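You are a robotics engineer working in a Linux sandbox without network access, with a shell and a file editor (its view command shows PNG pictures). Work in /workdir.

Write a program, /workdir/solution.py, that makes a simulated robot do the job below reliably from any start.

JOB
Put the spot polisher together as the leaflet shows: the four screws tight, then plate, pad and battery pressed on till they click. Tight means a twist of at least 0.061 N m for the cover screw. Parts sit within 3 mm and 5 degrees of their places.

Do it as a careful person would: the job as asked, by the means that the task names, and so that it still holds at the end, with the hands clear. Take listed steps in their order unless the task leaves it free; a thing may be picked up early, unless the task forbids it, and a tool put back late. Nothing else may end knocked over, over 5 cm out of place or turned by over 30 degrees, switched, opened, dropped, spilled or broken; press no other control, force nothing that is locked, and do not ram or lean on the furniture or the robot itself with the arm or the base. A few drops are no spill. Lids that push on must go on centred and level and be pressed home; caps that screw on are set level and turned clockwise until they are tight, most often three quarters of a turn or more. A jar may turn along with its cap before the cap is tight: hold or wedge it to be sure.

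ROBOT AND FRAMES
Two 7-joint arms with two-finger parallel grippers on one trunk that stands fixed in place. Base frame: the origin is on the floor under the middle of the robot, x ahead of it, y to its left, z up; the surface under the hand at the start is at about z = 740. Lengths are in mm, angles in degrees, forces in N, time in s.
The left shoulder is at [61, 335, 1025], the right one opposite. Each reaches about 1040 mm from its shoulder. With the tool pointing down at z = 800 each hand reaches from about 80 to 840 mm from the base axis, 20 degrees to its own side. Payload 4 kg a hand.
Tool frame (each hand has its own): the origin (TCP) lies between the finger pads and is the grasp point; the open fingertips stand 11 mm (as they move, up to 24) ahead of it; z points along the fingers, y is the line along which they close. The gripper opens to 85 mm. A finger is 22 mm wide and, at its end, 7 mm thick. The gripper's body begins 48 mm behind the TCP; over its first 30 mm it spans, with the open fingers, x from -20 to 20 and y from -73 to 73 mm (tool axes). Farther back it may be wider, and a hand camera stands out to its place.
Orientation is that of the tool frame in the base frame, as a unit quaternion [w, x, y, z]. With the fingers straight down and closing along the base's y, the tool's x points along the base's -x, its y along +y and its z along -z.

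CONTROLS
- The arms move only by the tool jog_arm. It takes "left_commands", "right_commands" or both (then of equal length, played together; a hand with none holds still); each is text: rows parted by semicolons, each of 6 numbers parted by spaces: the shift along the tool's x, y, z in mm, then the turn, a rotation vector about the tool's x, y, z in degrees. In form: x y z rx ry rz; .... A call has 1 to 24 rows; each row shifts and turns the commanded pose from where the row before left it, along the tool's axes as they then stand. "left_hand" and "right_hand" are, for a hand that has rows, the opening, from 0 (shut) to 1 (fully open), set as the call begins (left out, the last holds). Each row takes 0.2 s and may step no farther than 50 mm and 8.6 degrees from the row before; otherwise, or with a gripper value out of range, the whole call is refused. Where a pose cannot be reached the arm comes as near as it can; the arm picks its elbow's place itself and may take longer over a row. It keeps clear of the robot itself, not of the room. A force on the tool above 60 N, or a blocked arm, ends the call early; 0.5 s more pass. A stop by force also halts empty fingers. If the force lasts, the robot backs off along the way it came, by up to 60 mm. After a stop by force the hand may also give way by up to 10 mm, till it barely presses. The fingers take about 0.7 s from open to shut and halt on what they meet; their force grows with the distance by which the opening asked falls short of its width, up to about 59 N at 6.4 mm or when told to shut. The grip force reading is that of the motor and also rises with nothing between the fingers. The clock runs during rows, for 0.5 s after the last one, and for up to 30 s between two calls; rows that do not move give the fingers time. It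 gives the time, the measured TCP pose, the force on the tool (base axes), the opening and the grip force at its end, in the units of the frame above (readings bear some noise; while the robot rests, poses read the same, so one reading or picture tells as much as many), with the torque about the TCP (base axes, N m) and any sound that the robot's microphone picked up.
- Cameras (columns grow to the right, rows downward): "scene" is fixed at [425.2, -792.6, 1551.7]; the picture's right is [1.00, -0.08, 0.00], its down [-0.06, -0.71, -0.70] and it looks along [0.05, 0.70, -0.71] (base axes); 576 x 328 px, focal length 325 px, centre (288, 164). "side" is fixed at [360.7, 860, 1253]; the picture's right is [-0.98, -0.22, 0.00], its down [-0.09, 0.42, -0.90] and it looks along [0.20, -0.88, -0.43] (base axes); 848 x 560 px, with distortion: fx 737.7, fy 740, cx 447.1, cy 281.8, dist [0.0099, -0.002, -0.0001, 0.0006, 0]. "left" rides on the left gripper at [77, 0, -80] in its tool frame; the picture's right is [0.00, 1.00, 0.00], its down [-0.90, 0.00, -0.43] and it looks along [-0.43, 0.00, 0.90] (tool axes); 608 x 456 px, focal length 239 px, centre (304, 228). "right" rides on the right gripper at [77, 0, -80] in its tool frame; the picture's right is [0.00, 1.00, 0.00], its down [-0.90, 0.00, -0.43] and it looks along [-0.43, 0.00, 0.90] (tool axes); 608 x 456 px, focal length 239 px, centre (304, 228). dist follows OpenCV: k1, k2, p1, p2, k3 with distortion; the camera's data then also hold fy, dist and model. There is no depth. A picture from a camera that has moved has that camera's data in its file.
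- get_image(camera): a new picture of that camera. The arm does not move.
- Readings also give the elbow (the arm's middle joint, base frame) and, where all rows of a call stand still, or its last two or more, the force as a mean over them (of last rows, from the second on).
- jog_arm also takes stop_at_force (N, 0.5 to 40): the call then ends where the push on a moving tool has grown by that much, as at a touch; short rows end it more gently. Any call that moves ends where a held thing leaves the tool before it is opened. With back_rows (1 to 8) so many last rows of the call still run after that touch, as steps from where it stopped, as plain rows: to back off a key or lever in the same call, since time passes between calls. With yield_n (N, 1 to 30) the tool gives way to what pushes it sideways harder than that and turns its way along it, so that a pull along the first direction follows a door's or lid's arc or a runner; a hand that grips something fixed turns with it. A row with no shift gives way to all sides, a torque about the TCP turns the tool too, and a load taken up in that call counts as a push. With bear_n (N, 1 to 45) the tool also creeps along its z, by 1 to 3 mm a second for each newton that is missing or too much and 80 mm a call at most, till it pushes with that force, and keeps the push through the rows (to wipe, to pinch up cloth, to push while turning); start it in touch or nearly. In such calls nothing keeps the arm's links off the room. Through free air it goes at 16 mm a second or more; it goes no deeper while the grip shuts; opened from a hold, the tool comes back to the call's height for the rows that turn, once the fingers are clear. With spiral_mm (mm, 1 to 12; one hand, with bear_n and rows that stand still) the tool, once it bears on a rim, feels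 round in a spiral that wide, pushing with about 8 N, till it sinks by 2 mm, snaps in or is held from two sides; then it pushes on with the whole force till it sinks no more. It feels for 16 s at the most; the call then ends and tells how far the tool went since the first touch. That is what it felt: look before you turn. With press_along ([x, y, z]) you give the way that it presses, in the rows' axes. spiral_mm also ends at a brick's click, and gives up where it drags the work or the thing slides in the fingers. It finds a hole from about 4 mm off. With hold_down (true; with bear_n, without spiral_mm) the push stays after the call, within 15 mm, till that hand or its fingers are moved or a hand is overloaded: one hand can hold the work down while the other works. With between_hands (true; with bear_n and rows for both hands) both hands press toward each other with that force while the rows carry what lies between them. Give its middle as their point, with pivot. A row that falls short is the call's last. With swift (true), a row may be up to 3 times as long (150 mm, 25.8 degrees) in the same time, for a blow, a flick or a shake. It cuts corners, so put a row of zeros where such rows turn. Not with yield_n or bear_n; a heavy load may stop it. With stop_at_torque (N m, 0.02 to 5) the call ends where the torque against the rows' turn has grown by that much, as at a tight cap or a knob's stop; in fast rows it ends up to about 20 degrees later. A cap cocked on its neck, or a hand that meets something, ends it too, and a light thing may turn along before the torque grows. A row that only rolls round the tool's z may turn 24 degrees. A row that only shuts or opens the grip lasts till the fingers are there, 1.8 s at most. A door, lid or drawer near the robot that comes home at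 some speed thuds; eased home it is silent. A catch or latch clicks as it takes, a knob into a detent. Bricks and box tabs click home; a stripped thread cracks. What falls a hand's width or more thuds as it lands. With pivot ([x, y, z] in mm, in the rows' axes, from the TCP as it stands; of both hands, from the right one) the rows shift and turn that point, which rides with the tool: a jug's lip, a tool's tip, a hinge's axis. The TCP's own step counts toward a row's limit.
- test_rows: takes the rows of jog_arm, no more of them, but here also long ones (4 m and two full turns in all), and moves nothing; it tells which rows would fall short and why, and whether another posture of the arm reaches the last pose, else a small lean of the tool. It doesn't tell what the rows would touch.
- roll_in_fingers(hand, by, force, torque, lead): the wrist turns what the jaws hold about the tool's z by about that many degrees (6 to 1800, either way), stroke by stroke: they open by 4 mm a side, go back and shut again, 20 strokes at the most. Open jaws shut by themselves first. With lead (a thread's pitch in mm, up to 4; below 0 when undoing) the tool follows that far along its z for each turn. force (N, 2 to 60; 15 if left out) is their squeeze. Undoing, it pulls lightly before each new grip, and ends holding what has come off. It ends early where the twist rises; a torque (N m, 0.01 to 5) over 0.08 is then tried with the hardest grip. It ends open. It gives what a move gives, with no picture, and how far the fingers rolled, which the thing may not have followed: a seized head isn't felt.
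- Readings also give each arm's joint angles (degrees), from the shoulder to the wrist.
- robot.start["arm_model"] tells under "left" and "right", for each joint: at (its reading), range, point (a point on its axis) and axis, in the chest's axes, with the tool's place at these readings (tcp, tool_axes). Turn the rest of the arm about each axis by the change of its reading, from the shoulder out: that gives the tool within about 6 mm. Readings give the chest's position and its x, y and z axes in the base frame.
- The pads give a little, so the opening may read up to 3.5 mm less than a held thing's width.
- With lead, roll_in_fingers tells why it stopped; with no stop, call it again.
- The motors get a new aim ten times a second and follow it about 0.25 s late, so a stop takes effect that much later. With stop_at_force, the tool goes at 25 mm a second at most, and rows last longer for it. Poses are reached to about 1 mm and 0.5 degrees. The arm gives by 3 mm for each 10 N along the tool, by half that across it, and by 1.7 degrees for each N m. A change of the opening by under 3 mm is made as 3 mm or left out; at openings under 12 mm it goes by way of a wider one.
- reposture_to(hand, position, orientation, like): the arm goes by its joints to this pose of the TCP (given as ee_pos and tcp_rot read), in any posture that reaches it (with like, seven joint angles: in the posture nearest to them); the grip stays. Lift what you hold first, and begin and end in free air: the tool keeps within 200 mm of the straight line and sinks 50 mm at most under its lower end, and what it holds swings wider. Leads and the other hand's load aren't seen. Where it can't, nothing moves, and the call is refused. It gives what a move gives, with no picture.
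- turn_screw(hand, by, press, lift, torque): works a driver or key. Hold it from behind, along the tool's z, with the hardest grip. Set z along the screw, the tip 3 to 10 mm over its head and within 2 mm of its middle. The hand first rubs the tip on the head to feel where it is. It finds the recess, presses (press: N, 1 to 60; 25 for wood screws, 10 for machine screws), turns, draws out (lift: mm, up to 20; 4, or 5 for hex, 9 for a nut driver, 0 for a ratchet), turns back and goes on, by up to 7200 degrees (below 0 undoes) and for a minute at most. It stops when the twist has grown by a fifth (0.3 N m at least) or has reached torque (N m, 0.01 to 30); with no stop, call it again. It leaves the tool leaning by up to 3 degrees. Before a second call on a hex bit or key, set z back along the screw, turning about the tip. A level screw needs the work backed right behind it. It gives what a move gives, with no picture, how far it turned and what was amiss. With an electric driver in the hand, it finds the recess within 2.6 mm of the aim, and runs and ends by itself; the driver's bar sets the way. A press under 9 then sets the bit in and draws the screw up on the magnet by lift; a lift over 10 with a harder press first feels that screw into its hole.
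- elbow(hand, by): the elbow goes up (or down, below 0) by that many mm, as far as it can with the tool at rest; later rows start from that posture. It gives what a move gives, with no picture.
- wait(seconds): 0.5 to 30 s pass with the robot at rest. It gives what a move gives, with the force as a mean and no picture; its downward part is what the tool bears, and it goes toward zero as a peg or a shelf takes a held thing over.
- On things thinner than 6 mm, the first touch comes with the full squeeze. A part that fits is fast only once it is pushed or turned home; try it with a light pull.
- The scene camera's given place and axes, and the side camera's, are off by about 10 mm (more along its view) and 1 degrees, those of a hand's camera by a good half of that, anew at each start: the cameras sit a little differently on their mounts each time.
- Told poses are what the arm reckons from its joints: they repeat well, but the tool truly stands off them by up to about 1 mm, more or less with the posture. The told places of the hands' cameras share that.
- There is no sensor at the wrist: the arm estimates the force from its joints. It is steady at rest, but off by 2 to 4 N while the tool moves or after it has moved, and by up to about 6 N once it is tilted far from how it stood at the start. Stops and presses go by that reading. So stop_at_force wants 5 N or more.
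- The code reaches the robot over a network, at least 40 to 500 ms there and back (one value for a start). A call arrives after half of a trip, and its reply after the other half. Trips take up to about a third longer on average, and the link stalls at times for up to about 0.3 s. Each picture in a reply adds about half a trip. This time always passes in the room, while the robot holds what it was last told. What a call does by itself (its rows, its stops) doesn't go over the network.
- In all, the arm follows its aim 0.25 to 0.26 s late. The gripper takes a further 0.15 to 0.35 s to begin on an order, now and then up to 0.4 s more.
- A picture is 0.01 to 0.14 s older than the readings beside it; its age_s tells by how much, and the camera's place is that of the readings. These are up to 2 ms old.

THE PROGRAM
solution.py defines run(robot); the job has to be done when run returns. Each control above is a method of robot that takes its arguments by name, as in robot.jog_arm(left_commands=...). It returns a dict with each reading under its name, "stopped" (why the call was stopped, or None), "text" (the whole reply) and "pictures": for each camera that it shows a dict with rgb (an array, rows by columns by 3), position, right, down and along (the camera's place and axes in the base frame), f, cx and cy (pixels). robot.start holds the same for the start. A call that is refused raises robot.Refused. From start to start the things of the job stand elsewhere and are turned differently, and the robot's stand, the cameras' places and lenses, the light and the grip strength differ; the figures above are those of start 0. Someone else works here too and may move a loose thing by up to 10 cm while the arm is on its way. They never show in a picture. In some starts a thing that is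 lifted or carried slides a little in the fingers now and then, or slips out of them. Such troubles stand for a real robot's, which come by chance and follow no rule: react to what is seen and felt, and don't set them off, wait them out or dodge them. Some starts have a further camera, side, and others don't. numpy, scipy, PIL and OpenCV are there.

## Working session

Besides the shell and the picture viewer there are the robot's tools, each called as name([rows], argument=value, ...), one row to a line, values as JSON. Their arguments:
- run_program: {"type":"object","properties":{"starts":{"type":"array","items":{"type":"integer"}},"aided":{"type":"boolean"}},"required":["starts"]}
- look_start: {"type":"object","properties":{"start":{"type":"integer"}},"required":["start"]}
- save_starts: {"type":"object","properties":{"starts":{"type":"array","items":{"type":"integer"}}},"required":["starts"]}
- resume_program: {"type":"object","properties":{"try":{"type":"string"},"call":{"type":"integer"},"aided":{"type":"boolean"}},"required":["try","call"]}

Start 0 reads:
clock: 0.0
left_ee_pos: [443.9, 120.5, 1065.3]
left_tcp_rot: [0.0, 0.0, 1.0, 0.0]
left_force: [0.0, 0.0, 0.0]
left_wrist_torque: [0.0, 0.0, 0.0]
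left_grip_width: 85.1
left_grip_force: 0.0
left_joint angles: [6.7, 20.5, -31.8, 81.0, 10.8, 81.5, 141.5]
left_elbow: [203.8, 318.9, 1420.0]
right_ee_pos: [419.4, -187.5, 1071.1]
right_tcp_rot: [0.0, -0.002, 1.0, 0.0]
right_force: [0.0, 0.0, 0.0]
right_wrist_torque: [0.0, 0.0, 0.0]
right_grip_width: 85.1
right_grip_force: 0.0
right_joint angles: [-15.6, 16.1, -48.9, 88.8, 12.3, 80.6, 146.0]
right_elbow: [166.0, -367.0, 1429.9]
chest position: [0.0, -0.0, 1024.8]
chest axes: [[1.0, -0.0002, 0.0], [0.0002, 1.0, 0.0], [0.0, 0.0, 1.0]]
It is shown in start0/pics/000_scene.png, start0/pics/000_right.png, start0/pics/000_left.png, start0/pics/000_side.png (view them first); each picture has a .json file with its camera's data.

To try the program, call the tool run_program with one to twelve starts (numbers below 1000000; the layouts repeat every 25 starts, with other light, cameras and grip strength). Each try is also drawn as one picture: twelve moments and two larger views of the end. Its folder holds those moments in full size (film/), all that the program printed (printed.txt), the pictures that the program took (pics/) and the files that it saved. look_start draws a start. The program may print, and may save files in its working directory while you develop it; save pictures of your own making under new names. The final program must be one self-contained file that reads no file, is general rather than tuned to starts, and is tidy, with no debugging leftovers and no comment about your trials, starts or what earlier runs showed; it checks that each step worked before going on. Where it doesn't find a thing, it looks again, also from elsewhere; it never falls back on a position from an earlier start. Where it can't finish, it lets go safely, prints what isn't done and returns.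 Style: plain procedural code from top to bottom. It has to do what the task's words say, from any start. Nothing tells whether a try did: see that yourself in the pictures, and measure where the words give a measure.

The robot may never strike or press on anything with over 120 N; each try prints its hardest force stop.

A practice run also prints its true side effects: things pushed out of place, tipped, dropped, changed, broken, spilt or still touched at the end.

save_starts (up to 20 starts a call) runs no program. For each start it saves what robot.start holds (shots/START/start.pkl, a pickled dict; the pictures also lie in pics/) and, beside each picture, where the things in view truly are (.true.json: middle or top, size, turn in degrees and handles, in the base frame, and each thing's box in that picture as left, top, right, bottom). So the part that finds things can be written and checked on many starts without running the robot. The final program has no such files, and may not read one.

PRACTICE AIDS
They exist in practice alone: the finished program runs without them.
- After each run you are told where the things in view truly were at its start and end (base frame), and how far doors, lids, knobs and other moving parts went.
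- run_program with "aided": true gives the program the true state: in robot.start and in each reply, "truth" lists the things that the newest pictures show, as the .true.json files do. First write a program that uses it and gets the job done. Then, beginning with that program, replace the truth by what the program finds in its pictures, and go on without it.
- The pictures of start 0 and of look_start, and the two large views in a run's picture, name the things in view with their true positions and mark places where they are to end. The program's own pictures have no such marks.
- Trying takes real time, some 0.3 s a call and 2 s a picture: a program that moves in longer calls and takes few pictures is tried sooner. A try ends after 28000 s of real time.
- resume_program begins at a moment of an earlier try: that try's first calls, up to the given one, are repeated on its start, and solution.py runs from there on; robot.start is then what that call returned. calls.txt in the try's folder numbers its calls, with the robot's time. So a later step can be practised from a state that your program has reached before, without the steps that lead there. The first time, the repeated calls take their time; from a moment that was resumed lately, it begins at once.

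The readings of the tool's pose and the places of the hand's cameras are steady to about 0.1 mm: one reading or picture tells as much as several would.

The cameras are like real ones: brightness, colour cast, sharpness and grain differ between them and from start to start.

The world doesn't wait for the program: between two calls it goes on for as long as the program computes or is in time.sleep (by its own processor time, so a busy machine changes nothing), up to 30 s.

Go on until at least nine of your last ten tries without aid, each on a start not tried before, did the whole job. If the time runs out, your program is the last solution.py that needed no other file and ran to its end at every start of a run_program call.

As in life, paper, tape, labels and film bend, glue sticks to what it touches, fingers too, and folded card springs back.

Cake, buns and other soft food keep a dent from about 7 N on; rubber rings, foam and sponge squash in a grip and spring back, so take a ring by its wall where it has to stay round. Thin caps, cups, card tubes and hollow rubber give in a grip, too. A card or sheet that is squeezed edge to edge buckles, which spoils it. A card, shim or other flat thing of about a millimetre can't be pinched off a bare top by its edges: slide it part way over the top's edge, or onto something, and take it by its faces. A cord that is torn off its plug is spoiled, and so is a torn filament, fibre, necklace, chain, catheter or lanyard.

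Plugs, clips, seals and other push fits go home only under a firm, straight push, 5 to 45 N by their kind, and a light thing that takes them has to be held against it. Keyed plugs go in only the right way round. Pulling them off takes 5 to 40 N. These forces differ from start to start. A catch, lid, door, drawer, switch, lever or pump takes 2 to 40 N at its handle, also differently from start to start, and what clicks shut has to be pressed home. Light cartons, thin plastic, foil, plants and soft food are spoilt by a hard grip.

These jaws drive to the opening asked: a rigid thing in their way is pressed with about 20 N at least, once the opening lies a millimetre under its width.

```bash
cd /workdir; ls -laR . | head -50; cat start0/pics/*.json; nproc; free -g; python3 -V
```

```text
.:
total 16
drwxr-xr-x  4 agent agent 4096 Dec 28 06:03 .
drwxr-xr-x 22 root  root  4096 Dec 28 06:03 ..
drwxr-xr-x  2 agent agent 4096 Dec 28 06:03 pics
drwxr-xr-x  3 agent agent 4096 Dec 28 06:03 start0

./pics:
total 8
drwxr-xr-x 2 agent agent 4096 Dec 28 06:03 .
drwxr-xr-x 4 agent agent 4096 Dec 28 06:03 ..

./start0:
total 12
drwxr-xr-x 3 agent agent 4096 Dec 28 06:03 .
drwxr-xr-x 4 agent agent 4096 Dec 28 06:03 ..
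drwxr-xr-x 2 agent agent 4096 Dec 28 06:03 pics

./start0/pics:
total 1604
drwxr-xr-x 2 agent agent   4096 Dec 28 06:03 .
drwxr-xr-x 3 agent agent   4096 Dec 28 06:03 ..
-rw-r--r-- 1 agent agent    192 Jan  1  1970 000_left.json
-rw-r--r-- 1 agent agent 382337 Jan  1  1970 000_left.png
-rw-r--r-- 1 agent agent    195 Jan  1  1970 000_right.json
-rw-r--r-- 1 agent agent 348026 Jan  1  1970 000_right.png
-rw-r--r-- 1 agent agent    196 Jan  1  1970 000_scene.json
-rw-r--r-- 1 agent agent 293014 Jan  1  1970 000_scene.png
-rw-r--r-- 1 agent agent    275 Jan  1  1970 000_side.json
-rw-r--r-- 1 agent agent 587461 Jan  1  1970 000_side.png
{"position": [366.9, 119.8, 1145.1], "right": [0.0001, 1.0, -0.001], "down": [0.9028, 0.0002, 0.4301], "along": [0.4301, -0.001, -0.9028], "f": 239.1, "cx": 304.0, "cy": 228.0, "age_s": 0.078}{"position": [340.7, -188.3, 1150.9], "right": [-0.0032, 1.0, -0.0008], "down": [0.9024, 0.0032, 0.4307], "along": [0.4308, 0.0007, -0.9024], "f": 239.1, "cx": 304.0, "cy": 228.0, "age_s": 0.094}{"position": [425.2, -792.6, 1551.7], "right": [0.997, -0.0779, 0.0], "down": [-0.0556, -0.7116, -0.7003], "along": [0.0546, 0.6982, -0.7138], "f": 324.9, "cx": 288.0, "cy": 164.0, "age_s": 0.087}{"position": [360.7, 860.0, 1253.0], "right": [-0.9755, -0.2199, 0.0], "down": [-0.0939, 0.4165, -0.9043], "along": [0.1989, -0.8821, -0.4269], "f": 737.7, "cx": 447.1, "cy": 281.8, "fy": 740.0, "dist": [0.0099, -0.002, -0.0001, 0.0006, 0], "model": "radial", "age_s": 0.101}2
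               total        used        free      shared  buff/cache   available
Mem:               3           0           3           0           0           3
Swap:              0           0           0
Python 3.13.15
```

View /workdir/start0/pics/000_scene.png

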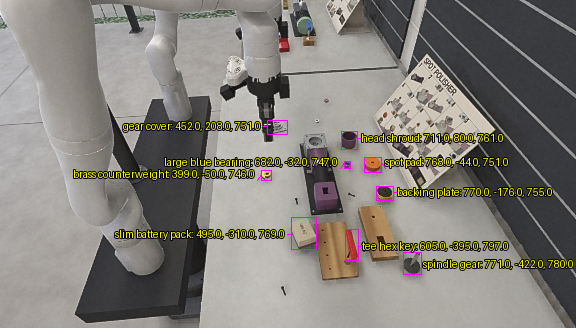

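View /workdir/start0/pics/000_side.png

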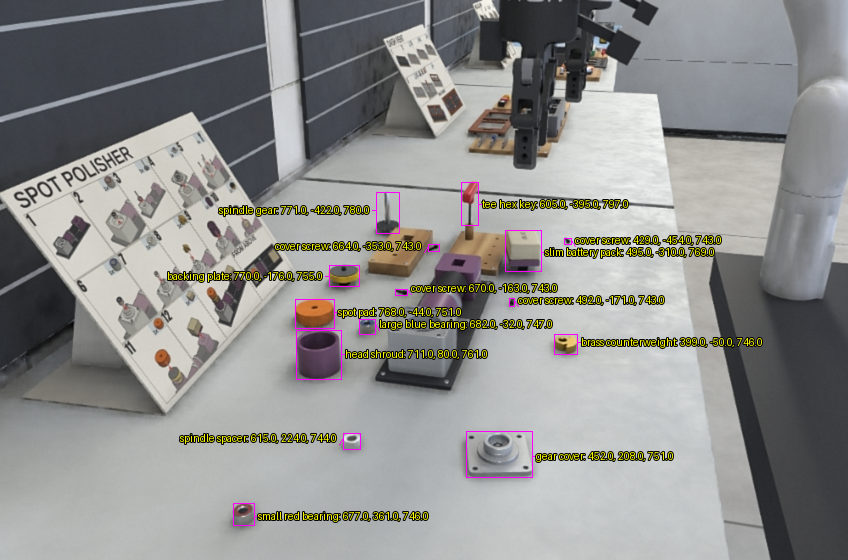

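View /workdir/start0/pics/000_left.png

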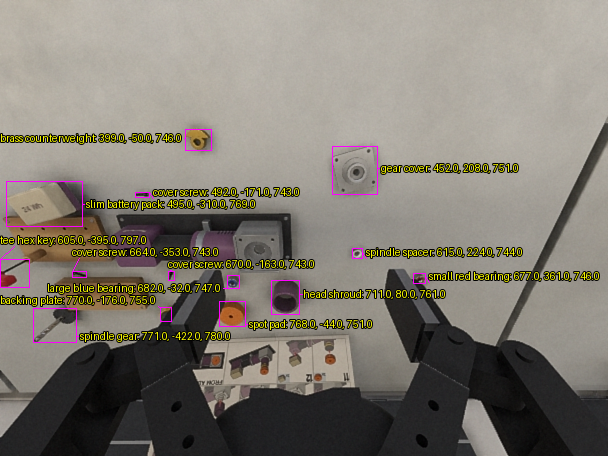

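View /workdir/start0/pics/000_right.png

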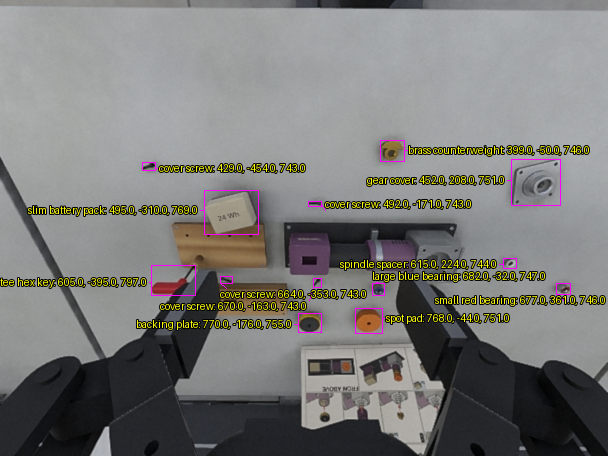

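save_starts(starts=[0,1,2,3,4,5,6,7,8,9,10,11,12,13,14,15,16,17,18,19])

```text
shots/0: start.pkl, pics/000_scene.true.json, pics/000_right.true.json, pics/000_left.true.json, pics/000_side.true.json
shots/1: start.pkl, pics/000_scene.true.json, pics/000_right.true.json, pics/000_left.true.json, pics/000_side.true.json
shots/2: start.pkl, pics/000_scene.true.json, pics/000_right.true.json, pics/000_left.true.json, pics/000_side.true.json
shots/3: start.pkl, pics/000_scene.true.json, pics/000_right.true.json, pics/000_left.true.json, pics/000_side.true.json
shots/4: start.pkl, pics/000_scene.true.json, pics/000_right.true.json, pics/000_left.true.json, pics/000_side.true.json
shots/5: start.pkl, pics/000_scene.true.json, pics/000_right.true.json, pics/000_left.true.json, pics/000_side.true.json
shots/6: start.pkl, pics/000_scene.true.json, pics/000_right.true.json, pics/000_left.true.json, pics/000_side.true.json
shots/7: start.pkl, pics/000_scene.true.json, pics/000_right.true.json, pics/000_left.true.json, pics/000_side.true.json
shots/8: start.pkl, pics/000_scene.true.json, pics/000_right.true.json, pics/000_left.true.json, pics/000_side.true.json
shots/9: start.pkl, pics/000_scene.true.json, pics/000_right.true.json, pics/000_left.true.json, pics/000_side.true.json
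shots/10: start.pkl, pics/000_scene.true.json, pics/000_right.true.json, pics/000_left.true.json, pics/000_side.true.json
shots/11: start.pkl, pics/000_scene.true.json, pics/000_right.true.json, pics/000_left.true.json, pics/000_side.true.json
shots/12: start.pkl, pics/000_scene.true.json, pics/000_right.true.json, pics/000_left.true.json, pics/000_side.true.json
shots/13: start.pkl, pics/000_scene.true.json, pics/000_right.true.json, pics/000_left.true.json, pics/000_side.true.json
shots/14: start.pkl, pics/000_scene.true.json, pics/000_right.true.json, pics/000_left.true.json, pics/000_side.true.json
shots/15: start.pkl, pics/000_scene.true.json, pics/000_right.true.json, pics/000_left.true.json, pics/000_side.true.json
shots/16: start.pkl, pics/000_scene.true.json, pics/000_right.true.json, pics/000_left.true.json, pics/000_side.true.json
shots/17: start.pkl, pics/000_scene.true.json, pics/000_right.true.json, pics/000_left.true.json, pics/000_side.true.json
shots/18: start.pkl, pics/000_scene.true.json, pics/000_right.true.json, pics/000_left.true.json, pics/000_side.true.json
shots/19: start.pkl, pics/000_scene.true.json, pics/000_right.true.json, pics/000_left.true.json, pics/000_side.true.json
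```

look_start(start=1)

```text
clock: 0.0
left_ee_pos: [411.5, 205.3, 1089.6]
left_tcp_rot: [0.0, 0.0, 1.0, 0.0]
left_force: [0.0, 0.0, 0.0]
left_wrist_torque: [0.0, 0.0, 0.0]
left_grip_width: 85.2
left_grip_force: 0.1
left_joint angles: [-10.3, 11.1, -36.5, 88.4, 6.7, 82.7, 153.5]
left_elbow: [134.9, 349.8, 1438.1]
right_ee_pos: [448.2, -104.2, 1046.1]
right_tcp_rot: [0.0, 0.001, 1.0, -0.001]
right_force: [0.0, 0.0, 0.0]
right_wrist_torque: [0.0, 0.0, 0.0]
right_grip_width: 85.2
right_grip_force: 0.1
right_joint angles: [8.5, 23.0, -32.4, 81.4, 12.3, 79.2, 138.7]
right_elbow: [220.0, -312.0, 1413.1]
chest position: [0.3, -0.0, 1024.8]
chest axes: [[1.0, -0.0002, 0.0], [0.0002, 1.0, 0.0], [0.0, 0.0, 1.0]]
pictures: runs/002_start1/pics/000_scene.png, runs/002_start1/pics/000_right.png, runs/002_start1/pics/000_left.png, runs/002_start1/pics/000_side.png
```

```bash
cd /workdir; ls shots/0/pics; for c in scene side left right; do cat shots/0/pics/000_$c.true.json; echo; echo; done; python3 -c "
import pickle
d=pickle.load(open('shots/0/start.pkl','rb'))
for k,v in d.items():
    if k=='pictures':
        for c,p in v.items(): print(c,{a:(b if a!='rgb' else b.shape) for a,b in p.items()})
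    else: print(k,':',v)
"; pip list 2>/dev/null; which gcc g++ cc clang
```

```text
000_left.json
000_left.png
000_left.true.json
000_right.json
000_right.png
000_right.true.json
000_scene.json
000_scene.png
000_scene.true.json
000_side.json
000_side.png
000_side.true.json
{"time_s": 0.0, "things": [{"name": "small red bearing", "centre": [677.0, 361.0, 746.0], "size": [19.0, 18.0, 12.0], "yaw": 56.0, "tilt": 0, "foot_top_z": [740.0, 752.0]}, {"name": "spindle gear", "centre": [771.0, -422.0, 780.0], "size": [43.0, 43.0, 79.0], "yaw": 119.0, "tilt": 0, "foot_top_z": [740.0, 819.0], "box": [403, 252, 421, 274]}, {"name": "gear cover", "centre": [452.0, 208.0, 751.0], "size": [67.0, 67.0, 22.0], "yaw": -75.0, "tilt": 0, "foot_top_z": [740.0, 762.0], "box": [267, 120, 287, 134]}, {"name": "large blue bearing", "centre": [682.0, -32.0, 747.0], "size": [22.0, 21.0, 14.0], "yaw": -23.0, "tilt": 0, "foot_top_z": [740.0, 754.0], "box": [344, 161, 350, 168]}, {"name": "spindle spacer", "centre": [615.0, 224.0, 744.0], "size": [18.0, 17.0, 9.0], "yaw": -126.0, "tilt": 0, "foot_top_z": [740.0, 749.0]}, {"name": "brass counterweight", "centre": [399.0, -50.0, 746.0], "size": [31.0, 37.0, 12.0], "yaw": 177.0, "tilt": 0, "foot_top_z": [740.0, 752.0], "box": [261, 170, 271, 180]}, {"name": "head shroud", "centre": [711.0, 80.0, 761.0], "size": [56.0, 55.0, 42.0], "yaw": -39.0, "tilt": 0, "foot_top_z": [740.0, 782.0], "box": [341, 131, 357, 149]}, {"name": "cover screw", "centre": [670.0, -163.0, 743.0], "size": [8.0, 8.0, 23.0], "yaw": 38.0, "tilt": 83, "foot_top_z": [737.0, 750.0]}, {"name": "cover screw", "centre": [664.0, -353.0, 743.0], "size": [8.0, 8.0, 23.0], "yaw": 148.0, "tilt": 84, "foot_top_z": [737.0, 750.0]}, {"name": "cover screw", "centre": [429.0, -454.0, 743.0], "size":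 [8.0, 8.0, 23.0], "yaw": -5.0, "tilt": 83, "foot_top_z": [737.0, 750.0]}, {"name": "cover screw", "centre": [492.0, -171.0, 743.0], "size": [8.0, 8.0, 23.0], "yaw": -153.0, "tilt": 83, "foot_top_z": [737.0, 750.0]}, {"name": "backing plate", "centre": [770.0, -176.0, 755.0], "size": [50.0, 50.0, 31.0], "yaw": 65.0, "tilt": 0, "foot_top_z": [740.0, 771.0], "box": [376, 186, 393, 200]}, {"name": "spot pad", "centre": [768.0, -44.0, 751.0], "size": [56.0, 56.0, 22.0], "yaw": 78.0, "tilt": 0, "foot_top_z": [740.0, 762.0], "box": [364, 157, 381, 172]}, {"name": "slim battery pack", "centre": [495.0, -310.0, 769.0], "size": [68.0, 52.0, 59.0], "yaw": 105.0, "tilt": 0, "foot_top_z": [740.0, 799.0], "box": [291, 217, 316, 249]}, {"name": "tee hex key", "centre": [605.0, -395.0, 797.0], "size": [80.0, 16.0, 108.0], "yaw": -90.0, "tilt": 0, "foot_top_z": [743.0, 851.0], "box": [345, 229, 358, 260]}]}

{"time_s": 0.0, "things": [{"name": "small red bearing", "centre": [677.0, 361.0, 746.0], "size": [19.0, 18.0, 12.0], "yaw": 56.0, "tilt": 0, "foot_top_z": [740.0, 752.0], "box": [233, 503, 254, 525]}, {"name": "spindle gear", "centre": [771.0, -422.0, 780.0], "size": [43.0, 43.0, 79.0], "yaw": 119.0, "tilt": 0, "foot_top_z": [740.0, 819.0], "box": [376, 192, 399, 233]}, {"name": "gear cover", "centre": [452.0, 208.0, 751.0], "size": [67.0, 67.0, 22.0], "yaw": -75.0, "tilt": 0, "foot_top_z": [740.0, 762.0], "box": [466, 431, 532, 477]}, {"name": "large blue bearing", "centre": [682.0, -32.0, 747.0], "size": [22.0, 21.0, 14.0], "yaw": -23.0, "tilt": 0, "foot_top_z": [740.0, 754.0], "box": [359, 319, 375, 334]}, {"name": "spindle spacer", "centre": [615.0, 224.0, 744.0], "size": [18.0, 17.0, 9.0], "yaw": -126.0, "tilt": 0, "foot_top_z": [740.0, 749.0], "box": [343, 433, 360, 449]}, {"name":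 "brass counterweight", "centre": [399.0, -50.0, 746.0], "size": [31.0, 37.0, 12.0], "yaw": 177.0, "tilt": 0, "foot_top_z": [740.0, 752.0], "box": [554, 334, 577, 354]}, {"name": "head shroud", "centre": [711.0, 80.0, 761.0], "size": [56.0, 55.0, 42.0], "yaw": -39.0, "tilt": 0, "foot_top_z": [740.0, 782.0], "box": [296, 330, 341, 379]}, {"name": "cover screw", "centre": [670.0, -163.0, 743.0], "size": [8.0, 8.0, 23.0], "yaw": 38.0, "tilt": 83, "foot_top_z": [737.0, 750.0], "box": [395, 289, 407, 295]}, {"name": "cover screw", "centre": [664.0, -353.0, 743.0], "size": [8.0, 8.0, 23.0], "yaw": 148.0, "tilt": 84, "foot_top_z": [737.0, 750.0], "box": [428, 244, 439, 251]}, {"name": "cover screw", "centre": [429.0, -454.0, 743.0], "size": [8.0, 8.0, 23.0], "yaw": -5.0, "tilt": 83, "foot_top_z": [737.0, 750.0], "box": [564, 238, 571, 244]}, {"name": "cover screw", "centre": [492.0, -171.0, 743.0], "size": [8.0, 8.0, 23.0], "yaw": -153.0, "tilt": 83, "foot_top_z": [737.0, 750.0], "box": [509, 298, 514, 306]}, {"name": "backing plate", "centre": [770.0, -176.0, 755.0], "size": [50.0, 50.0, 31.0], "yaw": 65.0, "tilt": 0, "foot_top_z": [740.0, 771.0], "box": [329, 265, 359, 286]}, {"name": "spot pad", "centre": [768.0, -44.0, 751.0], "size": [56.0, 56.0, 22.0], "yaw": 78.0, "tilt": 0, "foot_top_z": [740.0, 762.0], "box": [295, 299, 334, 328]}, {"name": "slim battery pack", "centre": [495.0, -310.0, 769.0], "size": [68.0, 52.0, 59.0], "yaw": 105.0, "tilt": 0, "foot_top_z": [740.0, 799.0], "box": [505, 230, 541, 271]}, {"name": "tee hex key", "centre": [605.0, -395.0, 797.0], "size": [80.0, 16.0, 108.0], "yaw": -90.0, "tilt": 0, "foot_top_z": [743.0, 851.0], "box": [461, 182, 478, 225]}]}

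{"time_s": 0.0, "things": [{"name": "small red bearing", "centre": [677.0, 361.0, 746.0], "size": [19.0, 18.0, 12.0], "yaw": 56.0, "tilt": 0, "foot_top_z": [740.0, 752.0], "box": [413, 273, 425, 283]}, {"name": "spindle gear", "centre": [771.0, -422.0, 780.0], "size": [43.0, 43.0, 79.0], "yaw": 119.0, "tilt": 0, "foot_top_z": [740.0, 819.0], "box": [33, 308, 76, 342]}, {"name": "gear cover", "centre": [452.0, 208.0, 751.0], "size": [67.0, 67.0, 22.0], "yaw": -75.0, "tilt": 0, "foot_top_z": [740.0, 762.0], "box": [332, 146, 377, 194]}, {"name": "large blue bearing", "centre": [682.0, -32.0, 747.0], "size": [22.0, 21.0, 14.0], "yaw": -23.0, "tilt": 0, "foot_top_z": [740.0, 754.0], "box": [227, 275, 239, 288]}, {"name": "spindle spacer", "centre": [615.0, 224.0, 744.0], "size": [18.0, 17.0, 9.0], "yaw": -126.0, "tilt": 0, "foot_top_z": [740.0, 749.0], "box": [352, 248, 362, 258]}, {"name": "brass counterweight", "centre": [399.0, -50.0, 746.0], "size": [31.0, 37.0, 12.0], "yaw": 177.0, "tilt": 0, "foot_top_z": [740.0, 752.0], "box": [185, 129, 211, 150]}, {"name": "head shroud", "centre": [711.0, 80.0, 761.0], "size": [56.0, 55.0, 42.0], "yaw": -39.0, "tilt": 0, "foot_top_z": [740.0, 782.0], "box": [271, 280, 299, 314]}, {"name": "cover screw", "centre": [670.0, -163.0, 743.0], "size": [8.0, 8.0, 23.0], "yaw": 38.0, "tilt": 83, "foot_top_z": [737.0, 750.0], "box": [168, 271, 174, 280]}, {"name": "cover screw", "centre": [664.0, -353.0, 743.0], "size": [8.0, 8.0, 23.0], "yaw": 148.0, "tilt": 84, "foot_top_z": [737.0, 750.0], "box": [72, 271, 86, 277]}, {"name": "cover screw", "centre": [429.0, -454.0, 743.0], "size": [8.0, 8.0, 23.0], "yaw": -5.0, "tilt": 83, "foot_top_z": [737.0, 750.0]}, {"name": "cover screw", "centre": [492.0, -171.0, 743.0], "size": [8.0, 8.0, 23.0], "yaw":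 -153.0, "tilt": 83, "foot_top_z": [737.0, 750.0], "box": [135, 192, 149, 197]}, {"name": "backing plate", "centre": [770.0, -176.0, 755.0], "size": [50.0, 50.0, 31.0], "yaw": 65.0, "tilt": 0, "foot_top_z": [740.0, 771.0], "box": [160, 307, 171, 321]}, {"name": "spot pad", "centre": [768.0, -44.0, 751.0], "size": [56.0, 56.0, 22.0], "yaw": 78.0, "tilt": 0, "foot_top_z": [740.0, 762.0], "box": [219, 301, 245, 326]}, {"name": "slim battery pack", "centre": [495.0, -310.0, 769.0], "size": [68.0, 52.0, 59.0], "yaw": 105.0, "tilt": 0, "foot_top_z": [740.0, 799.0], "box": [6, 181, 82, 226]}, {"name": "tee hex key", "centre": [605.0, -395.0, 797.0], "size": [80.0, 16.0, 108.0], "yaw": -90.0, "tilt": 0, "foot_top_z": [743.0, 851.0], "box": [0, 259, 29, 287]}]}

{"time_s": 0.0, "things": [{"name": "small red bearing", "centre": [677.0, 361.0, 746.0], "size": [19.0, 18.0, 12.0], "yaw": 56.0, "tilt": 0, "foot_top_z": [740.0, 752.0], "box": [556, 283, 570, 294]}, {"name": "spindle gear", "centre": [771.0, -422.0, 780.0], "size": [43.0, 43.0, 79.0], "yaw": 119.0, "tilt": 0, "foot_top_z": [740.0, 819.0]}, {"name": "gear cover", "centre": [452.0, 208.0, 751.0], "size": [67.0, 67.0, 22.0], "yaw": -75.0, "tilt": 0, "foot_top_z": [740.0, 762.0], "box": [511, 159, 560, 205]}, {"name": "large blue bearing", "centre": [682.0, -32.0, 747.0], "size": [22.0, 21.0, 14.0], "yaw": -23.0, "tilt": 0, "foot_top_z": [740.0, 754.0], "box": [372, 283, 384, 295]}, {"name": "spindle spacer", "centre": [615.0, 224.0, 744.0], "size": [18.0, 17.0, 9.0], "yaw": -126.0, "tilt": 0, "foot_top_z": [740.0, 749.0], "box": [503, 258, 516, 268]}, {"name": "brass counterweight", "centre": [399.0, -50.0, 746.0], "size": [31.0, 37.0, 12.0], "yaw": 177.0, "tilt": 0, "foot_top_z": [740.0, 752.0], "box": [380, 140, 404, 161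]}, {"name": "head shroud", "centre": [711.0, 80.0, 761.0], "size": [56.0, 55.0, 42.0], "yaw": -39.0, "tilt": 0, "foot_top_z": [740.0, 782.0]}, {"name": "cover screw", "centre": [670.0, -163.0, 743.0], "size": [8.0, 8.0, 23.0], "yaw": 38.0, "tilt": 83, "foot_top_z": [737.0, 750.0], "box": [313, 278, 321, 287]}, {"name": "cover screw", "centre": [664.0, -353.0, 743.0], "size": [8.0, 8.0, 23.0], "yaw": 148.0, "tilt": 84, "foot_top_z": [737.0, 750.0], "box": [220, 276, 232, 283]}, {"name": "cover screw", "centre": [429.0, -454.0, 743.0], "size": [8.0, 8.0, 23.0], "yaw": -5.0, "tilt": 83, "foot_top_z": [737.0, 750.0], "box": [142, 162, 155, 170]}, {"name": "cover screw", "centre": [492.0, -171.0, 743.0], "size": [8.0, 8.0, 23.0], "yaw": -153.0, "tilt": 83, "foot_top_z": [737.0, 750.0], "box": [308, 201, 321, 206]}, {"name": "backing plate", "centre": [770.0, -176.0, 755.0], "size": [50.0, 50.0, 31.0], "yaw": 65.0, "tilt": 0, "foot_top_z": [740.0, 771.0], "box": [298, 313, 321, 332]}, {"name": "spot pad", "centre": [768.0, -44.0, 751.0], "size": [56.0, 56.0, 22.0], "yaw": 78.0, "tilt": 0, "foot_top_z": [740.0, 762.0], "box": [355, 308, 382, 333]}, {"name": "slim battery pack", "centre": [495.0, -310.0, 769.0], "size": [68.0, 52.0, 59.0], "yaw": 105.0, "tilt": 0, "foot_top_z": [740.0, 799.0], "box": [204, 190, 258, 234]}, {"name": "tee hex key", "centre": [605.0, -395.0, 797.0], "size": [80.0, 16.0, 108.0], "yaw": -90.0, "tilt": 0, "foot_top_z": [743.0, 851.0], "box": [151, 265, 195, 295]}]}

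stopped : None
text : clock: 0.0
left_ee_pos: [443.9, 120.5, 1065.3]
left_tcp_rot: [0.0, 0.0, 1.0, 0.0]
left_force: [0.0, 0.0, 0.0]
left_wrist_torque: [0.0, 0.0, 0.0]
left_grip_width: 85.1
left_grip_force: 0.0
left_joint angles: [6.7, 20.5, -31.8, 81.0, 10.8, 81.5, 141.5]
left_elbow: [203.8, 318.9, 1420.0]
right_ee_pos: [419.4, -187.5, 1071.1]
right_tcp_rot: [0.0, -0.002, 1.0, 0.0]
right_force: [0.0, 0.0, 0.0]
right_wrist_torque: [0.0, 0.0, 0.0]
right_grip_width: 85.1
right_grip_force: 0.0
right_joint angles: [-15.6, 16.1, -48.9, 88.8, 12.3, 80.6, 146.0]
right_elbow: [166.0, -367.0, 1429.9]
chest position: [0.0, -0.0, 1024.8]
chest axes: [[1.0, -0.0002, 0.0], [0.0002, 1.0, 0.0], [0.0, 0.0, 1.0]]
clock : 0.0
left_ee_pos : [443.9, 120.5, 1065.3]
left_tcp_rot : [0.0, 0.0, 1.0, 0.0]
left_force : [0.0, 0.0, 0.0]
left_wrist_torque : [0.0, 0.0, 0.0]
left_grip_width : 85.1
left_grip_force : 0.0
left_joint angles : [6.7, 20.5, -31.8, 81.0, 10.8, 81.5, 141.5]
left_elbow : [203.8, 318.9, 1420.0]
right_ee_pos : [419.4, -187.5, 1071.1]
right_tcp_rot : [0.0, -0.002, 1.0, 0.0]
right_force : [0.0, 0.0, 0.0]
right_wrist_torque : [0.0, 0.0, 0.0]
right_grip_width : 85.1
right_grip_force : 0.0
right_joint angles : [-15.6, 16.1, -48.9, 88.8, 12.3, 80.6, 146.0]
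right_elbow : [166.0, -367.0, 1429.9]
chest position : [0.0, -0.0, 1024.8]
chest axes : [[1.0, -0.0002, 0.0], [0.0002, 1.0, 0.0], [0.0, 0.0, 1.0]]
scene {'position': array([ 425.2, -792.6, 1551.7]), 'right': array([ 0.997 , -0.0779,  0.    ]), 'down': array([-0.0556, -0.7116, -0.7003]), 'along': array([ 0.0546,  0.6982, -0.7138]), 'f': 324.9, 'cx': 288.0, 'cy': 164.0, 'age_s': 0.087, 'rgb': (328, 576, 3)}
right {'position': array([ 340.7, -188.3, 1150.9]), 'right': array([-3.2e-03,  1.0e+00, -8.0e-04]), 'down': array([0.9024, 0.0032, 0.4307]), 'along': array([ 4.308e-01,  7.000e-04, -9.024e-01]), 'f': 239.1, 'cx': 304.0, 'cy': 228.0, 'age_s': 0.094, 'rgb': (456, 608, 3)}
left {'position': array([ 366.9,  119.8, 1145.1]), 'right': array([ 1.e-04,  1.e+00, -1.e-03]), 'down': array([9.028e-01, 2.000e-04, 4.301e-01]), 'along': array([ 0.4301, -0.001 , -0.9028]), 'f': 239.1, 'cx': 304.0, 'cy': 228.0, 'age_s': 0.078, 'rgb': (456, 608, 3)}
side {'position': array([ 360.7,  860. , 1253. ]), 'right': array([-0.9755, -0.2199,  0.    ]), 'down': array([-0.0939,  0.4165, -0.9043]), 'along': array([ 0.1989, -0.8821, -0.4269]), 'f': 737.7, 'cx': 447.1, 'cy': 281.8, 'fy': 740.0, 'dist': array([ 0.0099, -0.002 , -0.0001,  0.0006,  0.    ]), 'model': 'radial', 'age_s': 0.101, 'rgb': (560, 848, 3)}
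arm_model : {'left': {'at': [6.71, 20.55, -31.79, 80.99, 10.75, 81.46, 141.53], 'range': [[-175.0, 175.0], [-126.0, 126.0], [-175.0, 175.0], [2.0, 145.0], [-175.0, 175.0], [-117.0, 117.0], [-175.0, 175.0]], 'point': [[60.0, 330.0, -128.4], [60.6, 335.3, 0.0], [134.7, 333.0, 197.0], [204.3, 319.4, 395.2], [361.9, 186.2, 365.5], [443.9, 120.9, 349.9], [443.8, 120.7, 182.4]], 'axis': [[0.0, 0.0, -1.0], [0.1168, 0.9932, 0.0], [0.3486, -0.041, 0.9364], [0.5893, 0.7865, -0.1849], [0.7745, -0.6151, -0.1479], [0.6218, 0.7831, -0.0004], [0.0003, -0.0007, -1.0]], 'slides': [False, False, False, False, False, False, False], 'tcp': [443.9, 120.6, 40.4], 'tool_axes': [[-1.0, -0.0003, -0.0003], [-0.0003, 1.0, -0.0007], [0.0003, -0.0007, -1.0]]}, 'right': {'at': [-15.58, 16.12, -48.88, 88.79, 12.27, 80.62, 146.02], 'range': [[-175.0, 175.0], [-126.0, 126.0], [-175.0, 175.0], [2.0, 145.0], [-175.0, 175.0], [-117.0, 117.0], [-175.0, 175.0]], 'point': [[60.0, -330.0, -128.4], [58.6, -335.2, 0.0], [113.1, -357.0, 202.1], [166.1, -367.4, 405.6], [332.9, -246.6, 373.1], [419.3, -187.8, 355.9], [419.3, -187.6, 188.4]], 'axis': [[0.0, 0.0, 1.0], [0.2686, 0.9632, 0.0], [-0.2674, 0.0746, -0.9607], [-0.5204, 0.8279, 0.2092], [-0.8164, -0.5542, 0.1623], [-0.5617, 0.8273, -0.0005], [-0.0008, 0.0001, 1.0]], 'slides': [False, False, False, False, False, False, False], 'tcp': [419.4, -187.6, 46.4], 'tool_axes': [[-1.0, -0.0034, -0.0008], [-0.0034, 1.0, -0.0001], [0.0008, -0.0001, -1.0]]}}which: no gcc in (/usr/local/sbin:/usr/local/bin:/usr/sbin:/usr/bin:/sbin:/bin)
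which: no g++ in (/usr/local/sbin:/usr/local/bin:/usr/sbin:/usr/bin:/sbin:/bin)
which: no cc in (/usr/local/sbin:/usr/local/bin:/usr/sbin:/usr/bin:/sbin:/bin)
which: no clang in (/usr/local/sbin:/usr/local/bin:/usr/sbin:/usr/bin:/sbin:/bin)
```

View /workdir/runs/002_start1/pics/000_side.png

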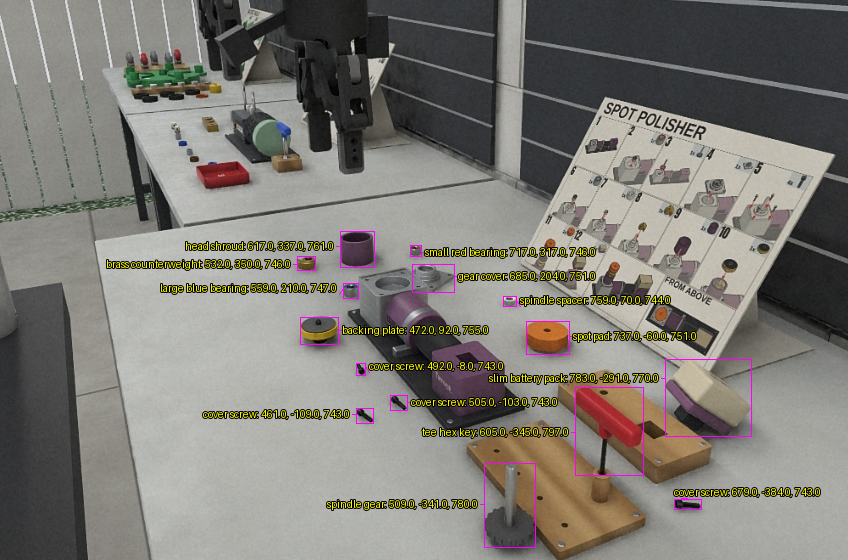

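View /workdir/shots/0/pics/000_side.png

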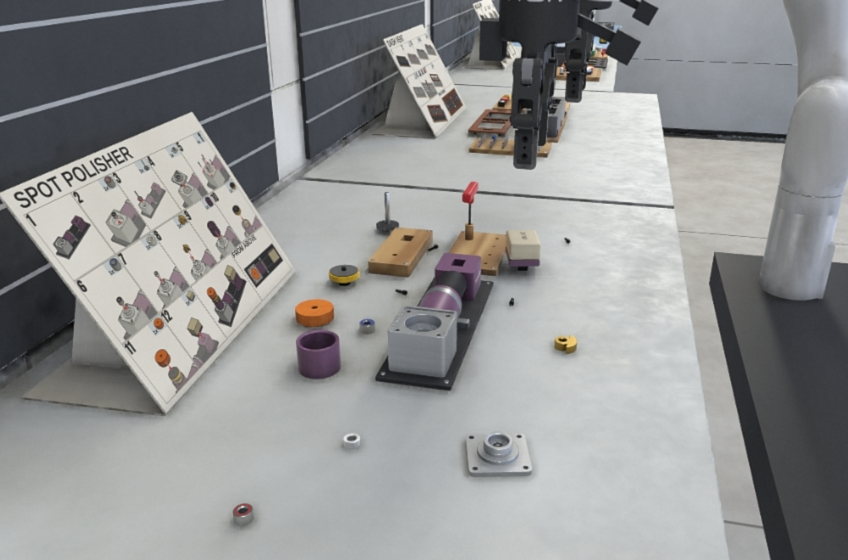

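save_starts(starts=[20,21,22,23,24,25,26,27,28,29,30,31,32,33,34,35,36,37,38,39])

```text
shots/20: start.pkl, pics/000_scene.true.json, pics/000_right.true.json, pics/000_left.true.json, pics/000_side.true.json
shots/21: start.pkl, pics/000_scene.true.json, pics/000_right.true.json, pics/000_left.true.json, pics/000_side.true.json
shots/22: start.pkl, pics/000_scene.true.json, pics/000_right.true.json, pics/000_left.true.json, pics/000_side.true.json
shots/23: start.pkl, pics/000_scene.true.json, pics/000_right.true.json, pics/000_left.true.json, pics/000_side.true.json
shots/24: start.pkl, pics/000_scene.true.json, pics/000_right.true.json, pics/000_left.true.json, pics/000_side.true.json
shots/25: start.pkl, pics/000_scene.true.json, pics/000_right.true.json, pics/000_left.true.json, pics/000_side.true.json
shots/26: start.pkl, pics/000_scene.true.json, pics/000_right.true.json, pics/000_left.true.json, pics/000_side.true.json
shots/27: start.pkl, pics/000_scene.true.json, pics/000_right.true.json, pics/000_left.true.json, pics/000_side.true.json
shots/28: start.pkl, pics/000_scene.true.json, pics/000_right.true.json, pics/000_left.true.json, pics/000_side.true.json
shots/29: start.pkl, pics/000_scene.true.json, pics/000_right.true.json, pics/000_left.true.json, pics/000_side.true.json
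shots/30: start.pkl, pics/000_scene.true.json, pics/000_right.true.json, pics/000_left.true.json, pics/000_side.true.json
shots/31: start.pkl, pics/000_scene.true.json, pics/000_right.true.json, pics/000_left.true.json, pics/000_side.true.json
shots/32: start.pkl, pics/000_scene.true.json, pics/000_right.true.json, pics/000_left.true.json, pics/000_side.true.json
shots/33: start.pkl, pics/000_scene.true.json, pics/000_right.true.json, pics/000_left.true.json, pics/000_side.true.json
shots/34: start.pkl, pics/000_scene.true.json, pics/000_right.true.json, pics/000_left.true.json, pics/000_side.true.json
shots/35: start.pkl, pics/000_scene.true.json, pics/000_right.true.json, pics/000_left.true.json, pics/000_side.true.json
shots/36: start.pkl, pics/000_scene.true.json, pics/000_right.true.json, pics/000_left.true.json, pics/000_side.true.json
shots/37: start.pkl, pics/000_scene.true.json, pics/000_right.true.json, pics/000_left.true.json, pics/000_side.true.json
shots/38: start.pkl, pics/000_scene.true.json, pics/000_right.true.json, pics/000_left.true.json, pics/000_side.true.json
shots/39: start.pkl, pics/000_scene.true.json, pics/000_right.true.json, pics/000_left.true.json, pics/000_side.true.json
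```

```bash
cd /workdir; python3 -c "
import numpy, scipy, cv2, PIL
print(numpy.__version__, scipy.__version__, cv2.__version__, PIL.__version__)
import pkgutil
print(sorted(m.name for m in pkgutil.iter_modules() if 'site-packages' in str(m.module_finder)))
"
python3 - <<'E'
import json,os,collections
for s in range(27):
    th={}
    cams=[c for c in ['scene','side','left','right'] if os.path.exists(f'shots/{s}/pics/000_{c}.true.json')]
    d=json.load(open(f'shots/{s}/pics/000_scene.true.json'))
    print('start',s,cams)
    for t in d['things']:
        print('    ',t['name'],t['centre'],t['size'],t['yaw'],t['tilt'],t['foot_top_z'],{k:v for k,v in t.items() if k not in('name','centre','size','yaw','tilt','foot_top_z','box')} or '')
    if s>=5: break
E
```

```text
2.3.5 1.16.1 4.12.0 12.3.0
['OpenGL', 'PIL', 'absl', 'etils', 'fsspec', 'glfw', 'importlib_resources', 'mujoco', 'numpy', 'scipy', 'typing_extensions', 'zipp']
start 0 ['scene', 'side', 'left', 'right']
     small red bearing [677.0, 361.0, 746.0] [19.0, 18.0, 12.0] 56.0 0 [740.0, 752.0] 
     spindle gear [771.0, -422.0, 780.0] [43.0, 43.0, 79.0] 119.0 0 [740.0, 819.0] 
     gear cover [452.0, 208.0, 751.0] [67.0, 67.0, 22.0] -75.0 0 [740.0, 762.0] 
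     large blue bearing [682.0, -32.0, 747.0] [22.0, 21.0, 14.0] -23.0 0 [740.0, 754.0] 
     spindle spacer [615.0, 224.0, 744.0] [18.0, 17.0, 9.0] -126.0 0 [740.0, 749.0] 
     brass counterweight [399.0, -50.0, 746.0] [31.0, 37.0, 12.0] 177.0 0 [740.0, 752.0] 
     head shroud [711.0, 80.0, 761.0] [56.0, 55.0, 42.0] -39.0 0 [740.0, 782.0] 
     cover screw [670.0, -163.0, 743.0] [8.0, 8.0, 23.0] 38.0 83 [737.0, 750.0] 
     cover screw [664.0, -353.0, 743.0] [8.0, 8.0, 23.0] 148.0 84 [737.0, 750.0] 
     cover screw [429.0, -454.0, 743.0] [8.0, 8.0, 23.0] -5.0 83 [737.0, 750.0] 
     cover screw [492.0, -171.0, 743.0] [8.0, 8.0, 23.0] -153.0 83 [737.0, 750.0] 
     backing plate [770.0, -176.0, 755.0] [50.0, 50.0, 31.0] 65.0 0 [740.0, 771.0] 
     spot pad [768.0, -44.0, 751.0] [56.0, 56.0, 22.0] 78.0 0 [740.0, 762.0] 
     slim battery pack [495.0, -310.0, 769.0] [68.0, 52.0, 59.0] 105.0 0 [740.0, 799.0] 
     tee hex key [605.0, -395.0, 797.0] [80.0, 16.0, 108.0] -90.0 0 [743.0, 851.0] 
start 1 ['scene', 'side', 'left', 'right']
     small red bearing [717.0, 317.0, 746.0] [19.0, 18.0, 12.0] 36.0 0 [740.0, 752.0] 
     spindle gear [509.0, -341.0, 780.0] [43.0, 43.0, 79.0] 142.0 0 [740.0, 819.0] 
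     gear cover [685.0, 204.0, 751.0] [67.0, 67.0, 22.0] 32.0 0 [740.0, 762.0] 
     large blue bearing [559.0, 210.0, 747.0] [22.0, 21.0, 14.0] 30.0 0 [740.0, 754.0] 
     spindle spacer [759.0, 70.0, 744.0] [18.0, 17.0, 9.0] 55.0 0 [740.0, 749.0] 
     brass counterweight [532.0, 350.0, 746.0] [31.0, 37.0, 12.0] -146.0 0 [740.0, 752.0] 
     head shroud [617.0, 337.0, 761.0] [56.0, 55.0, 42.0] 40.0 0 [740.0, 782.0] 
     cover screw [461.0, -109.0, 743.0] [8.0, 8.0, 23.0] -138.0 83 [737.0, 750.0] 
     cover screw [492.0, -8.0, 743.0] [8.0, 8.0, 23.0] 149.0 83 [737.0, 750.0] 
     cover screw [679.0, -384.0, 743.0] [8.0, 8.0, 23.0] -94.0 83 [737.0, 750.0] 
     cover screw [505.0, -103.0, 743.0] [8.0, 8.0, 23.0] -144.0 83 [737.0, 750.0] 
     backing plate [472.0, 92.0, 755.0] [50.0, 50.0, 31.0] -112.0 0 [740.0, 771.0] 
     spot pad [737.0, -60.0, 751.0] [56.0, 56.0, 22.0] 104.0 0 [740.0, 762.0] 
     slim battery pack [783.0, -291.0, 770.0] [68.0, 52.0, 59.0] -15.0 37 [726.0, 814.0] 
     tee hex key [605.0, -345.0, 797.0] [80.0, 16.0, 108.0] -90.0 0 [743.0, 851.0] 
start 2 ['scene', 'side', 'left', 'right']
     small red bearing [441.0, 107.0, 746.0] [19.0, 18.0, 12.0] -171.0 0 [740.0, 752.0] 
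     spindle gear [786.0, -93.0, 780.0] [43.0, 43.0, 79.0] -86.0 0 [740.0, 819.0] 
     gear cover [673.0, 425.0, 751.0] [67.0, 67.0, 22.0] -77.0 0 [740.0, 762.0] 
     large blue bearing [431.0, 183.0, 747.0] [22.0, 21.0, 14.0] -161.0 0 [740.0, 754.0] 
     spindle spacer [509.0, 231.0, 744.0] [18.0, 17.0, 9.0] 8.0 0 [740.0, 749.0] 
     brass counterweight [466.0, 297.0, 746.0] [31.0, 37.0, 12.0] 6.0 0 [740.0, 752.0] 
     head shroud [480.0, -59.0, 761.0] [56.0, 55.0, 42.0] 118.0 0 [740.0, 782.0] 
     cover screw [363.0, -68.0, 743.0] [8.0, 8.0, 23.0] -130.0 83 [737.0, 750.0] 
     cover screw [754.0, 34.0, 743.0] [8.0, 8.0, 23.0] -32.0 83 [737.0, 750.0] 
     cover screw [687.0, -305.0, 743.0] [8.0, 8.0, 23.0] -130.0 84 [736.0, 750.0] 
     cover screw [368.0, -274.0, 743.0] [8.0, 8.0, 23.0] 140.0 83 [737.0, 750.0] 
     backing plate [705.0, 137.0, 755.0] [50.0, 50.0, 31.0] -5.0 0 [740.0, 771.0] 
     spot pad [767.0, 245.0, 751.0] [56.0, 56.0, 22.0] 51.0 0 [740.0, 762.0] 
     slim battery pack [891.0, -179.0, 769.0] [68.0, 52.0, 59.0] 90.0 0 [740.0, 799.0] 
     tee hex key [605.0, -295.0, 797.0] [80.0, 16.0, 108.0] -90.0 0 [743.0, 851.0] 
start 3 ['scene', 'side', 'left', 'right']
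     small red bearing [374.0, 248.0, 746.0] [19.0, 18.0, 12.0] -11.0 0 [740.0, 752.0] 
     spindle gear [509.0, -260.0, 780.0] [43.0, 43.0, 79.0] -145.0 0 [740.0, 819.0] 
     gear cover [678.0, 352.0, 751.0] [67.0, 67.0, 22.0] -155.0 0 [740.0, 762.0] 
     large blue bearing [645.0, 140.0, 747.0] [22.0, 21.0, 14.0] -42.0 0 [740.0, 754.0] 
     spindle spacer [446.0, 129.0, 744.0] [18.0, 17.0, 9.0] -162.0 0 [740.0, 749.0] 
     brass counterweight [755.0, 68.0, 746.0] [31.0, 37.0, 12.0] 69.0 0 [740.0, 752.0] 
     head shroud [474.0, 218.0, 761.0] [56.0, 55.0, 42.0] -139.0 0 [740.0, 782.0] 
     cover screw [776.0, -262.0, 743.0] [8.0, 8.0, 23.0] 91.0 83 [737.0, 750.0] 
     cover screw [606.0, -258.0, 743.0] [8.0, 8.0, 23.0] 63.0 84 [736.0, 750.0] 
     cover screw [662.0, -245.0, 743.0] [8.0, 8.0, 23.0] -11.0 83 [737.0, 750.0] 
     cover screw [421.0, -141.0, 743.0] [8.0, 8.0, 23.0] -152.0 83 [737.0, 750.0] 
     backing plate [768.0, -82.0, 755.0] [50.0, 50.0, 31.0] 39.0 0 [740.0, 771.0] 
     spot pad [475.0, -44.0, 751.0] [56.0, 56.0, 22.0] 173.0 0 [740.0, 762.0] 
     slim battery pack [489.0, -419.0, 769.0] [68.0, 52.0, 59.0] 25.0 0 [740.0, 799.0] 
     tee hex key [605.0, -395.0, 797.0] [80.0, 16.0, 108.0] -90.0 0 [743.0, 851.0] 
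start 4 ['scene', 'side', 'left', 'right']
     small red bearing [458.0, -87.0, 746.0] [19.0, 18.0, 12.0] -18.0 0 [740.0, 752.0] 
     spindle gear [739.0, -192.0, 776.0] [43.0, 43.0, 79.0] -7.0 36 [729.0, 823.0] 
     gear cover [378.0, 184.0, 751.0] [67.0, 67.0, 22.0] 4.0 0 [740.0, 762.0] 
     large blue bearing [470.0, 94.0, 747.0] [22.0, 21.0, 14.0] -138.0 0 [740.0, 754.0] 
     spindle spacer [670.0, 277.0, 744.0] [18.0, 17.0, 9.0] -140.0 0 [740.0, 749.0] 
     brass counterweight [748.0, -134.0, 746.0] [31.0, 37.0, 12.0] -136.0 0 [740.0, 752.0] 
     head shroud [749.0, 165.0, 761.0] [56.0, 55.0, 42.0] 152.0 0 [740.0, 782.0] 
     cover screw [639.0, -307.0, 743.0] [8.0, 8.0, 23.0] 0.0 84 [736.0, 750.0] 
     cover screw [453.0, -31.0, 743.0] [8.0, 8.0, 23.0] 163.0 83 [737.0, 750.0] 
     cover screw [811.0, -149.0, 743.0] [8.0, 8.0, 23.0] -65.0 83 [737.0, 750.0] 
     cover screw [778.0, -349.0, 743.0] [8.0, 8.0, 23.0] 28.0 83 [737.0, 750.0] 
     backing plate [623.0, -246.0, 755.0] [50.0, 50.0, 31.0] 132.0 0 [740.0, 771.0] 
     spot pad [675.0, 23.0, 751.0] [56.0, 56.0, 22.0] 30.0 0 [740.0, 762.0] 
     slim battery pack [368.0, -296.0, 769.0] [68.0, 52.0, 59.0] -29.0 0 [740.0, 799.0] 
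     tee hex key [605.0, -395.0, 797.0] [80.0, 16.0, 108.0] -90.0 0 [743.0, 851.0] 
start 5 ['scene', 'side', 'left', 'right']
     small red bearing [522.0, 374.0, 746.0] [19.0, 18.0, 12.0] 161.0 0 [740.0, 752.0] 
     spindle gear [453.0, -355.0, 755.0] [43.0, 43.0, 79.0] -72.0 105 [717.0, 792.0] 
     gear cover [534.0, 220.0, 751.0] [67.0, 67.0, 22.0] 18.0 0 [740.0, 762.0] 
     large blue bearing [690.0, -42.0, 747.0] [22.0, 21.0, 14.0] 18.0 0 [740.0, 754.0] 
     spindle spacer [771.0, -38.0, 744.0] [18.0, 17.0, 9.0] -20.0 0 [740.0, 749.0] 
     brass counterweight [432.0, 0.0, 746.0] [31.0, 37.0, 12.0] 9.0 0 [740.0, 752.0] 
     head shroud [718.0, 138.0, 761.0] [56.0, 55.0, 42.0] -141.0 0 [740.0, 782.0] 
     cover screw [387.0, -184.0, 743.0] [8.0, 8.0, 23.0] 155.0 83 [737.0, 750.0] 
     cover screw [799.0, -304.0, 743.0] [8.0, 8.0, 23.0] -51.0 83 [737.0, 750.0] 
     cover screw [712.0, -288.0, 754.0] [8.0, 8.0, 23.0] 125.0 0 [743.0, 766.0] 
     cover screw [411.0, -66.0, 743.0] [8.0, 8.0, 23.0] -104.0 83 [737.0, 750.0] 
     backing plate [642.0, -257.0, 755.0] [50.0, 50.0, 31.0] 130.0 0 [740.0, 771.0] 
     spot pad [709.0, 325.0, 751.0] [56.0, 56.0, 22.0] -5.0 0 [740.0, 762.0] 
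     slim battery pack [756.0, -408.0, 769.0] [68.0, 52.0, 59.0] -151.0 0 [740.0, 799.0] 
     tee hex key [605.0, -345.0, 797.0] [80.0, 16.0, 108.0] -90.0 0 [743.0, 851.0] 
```

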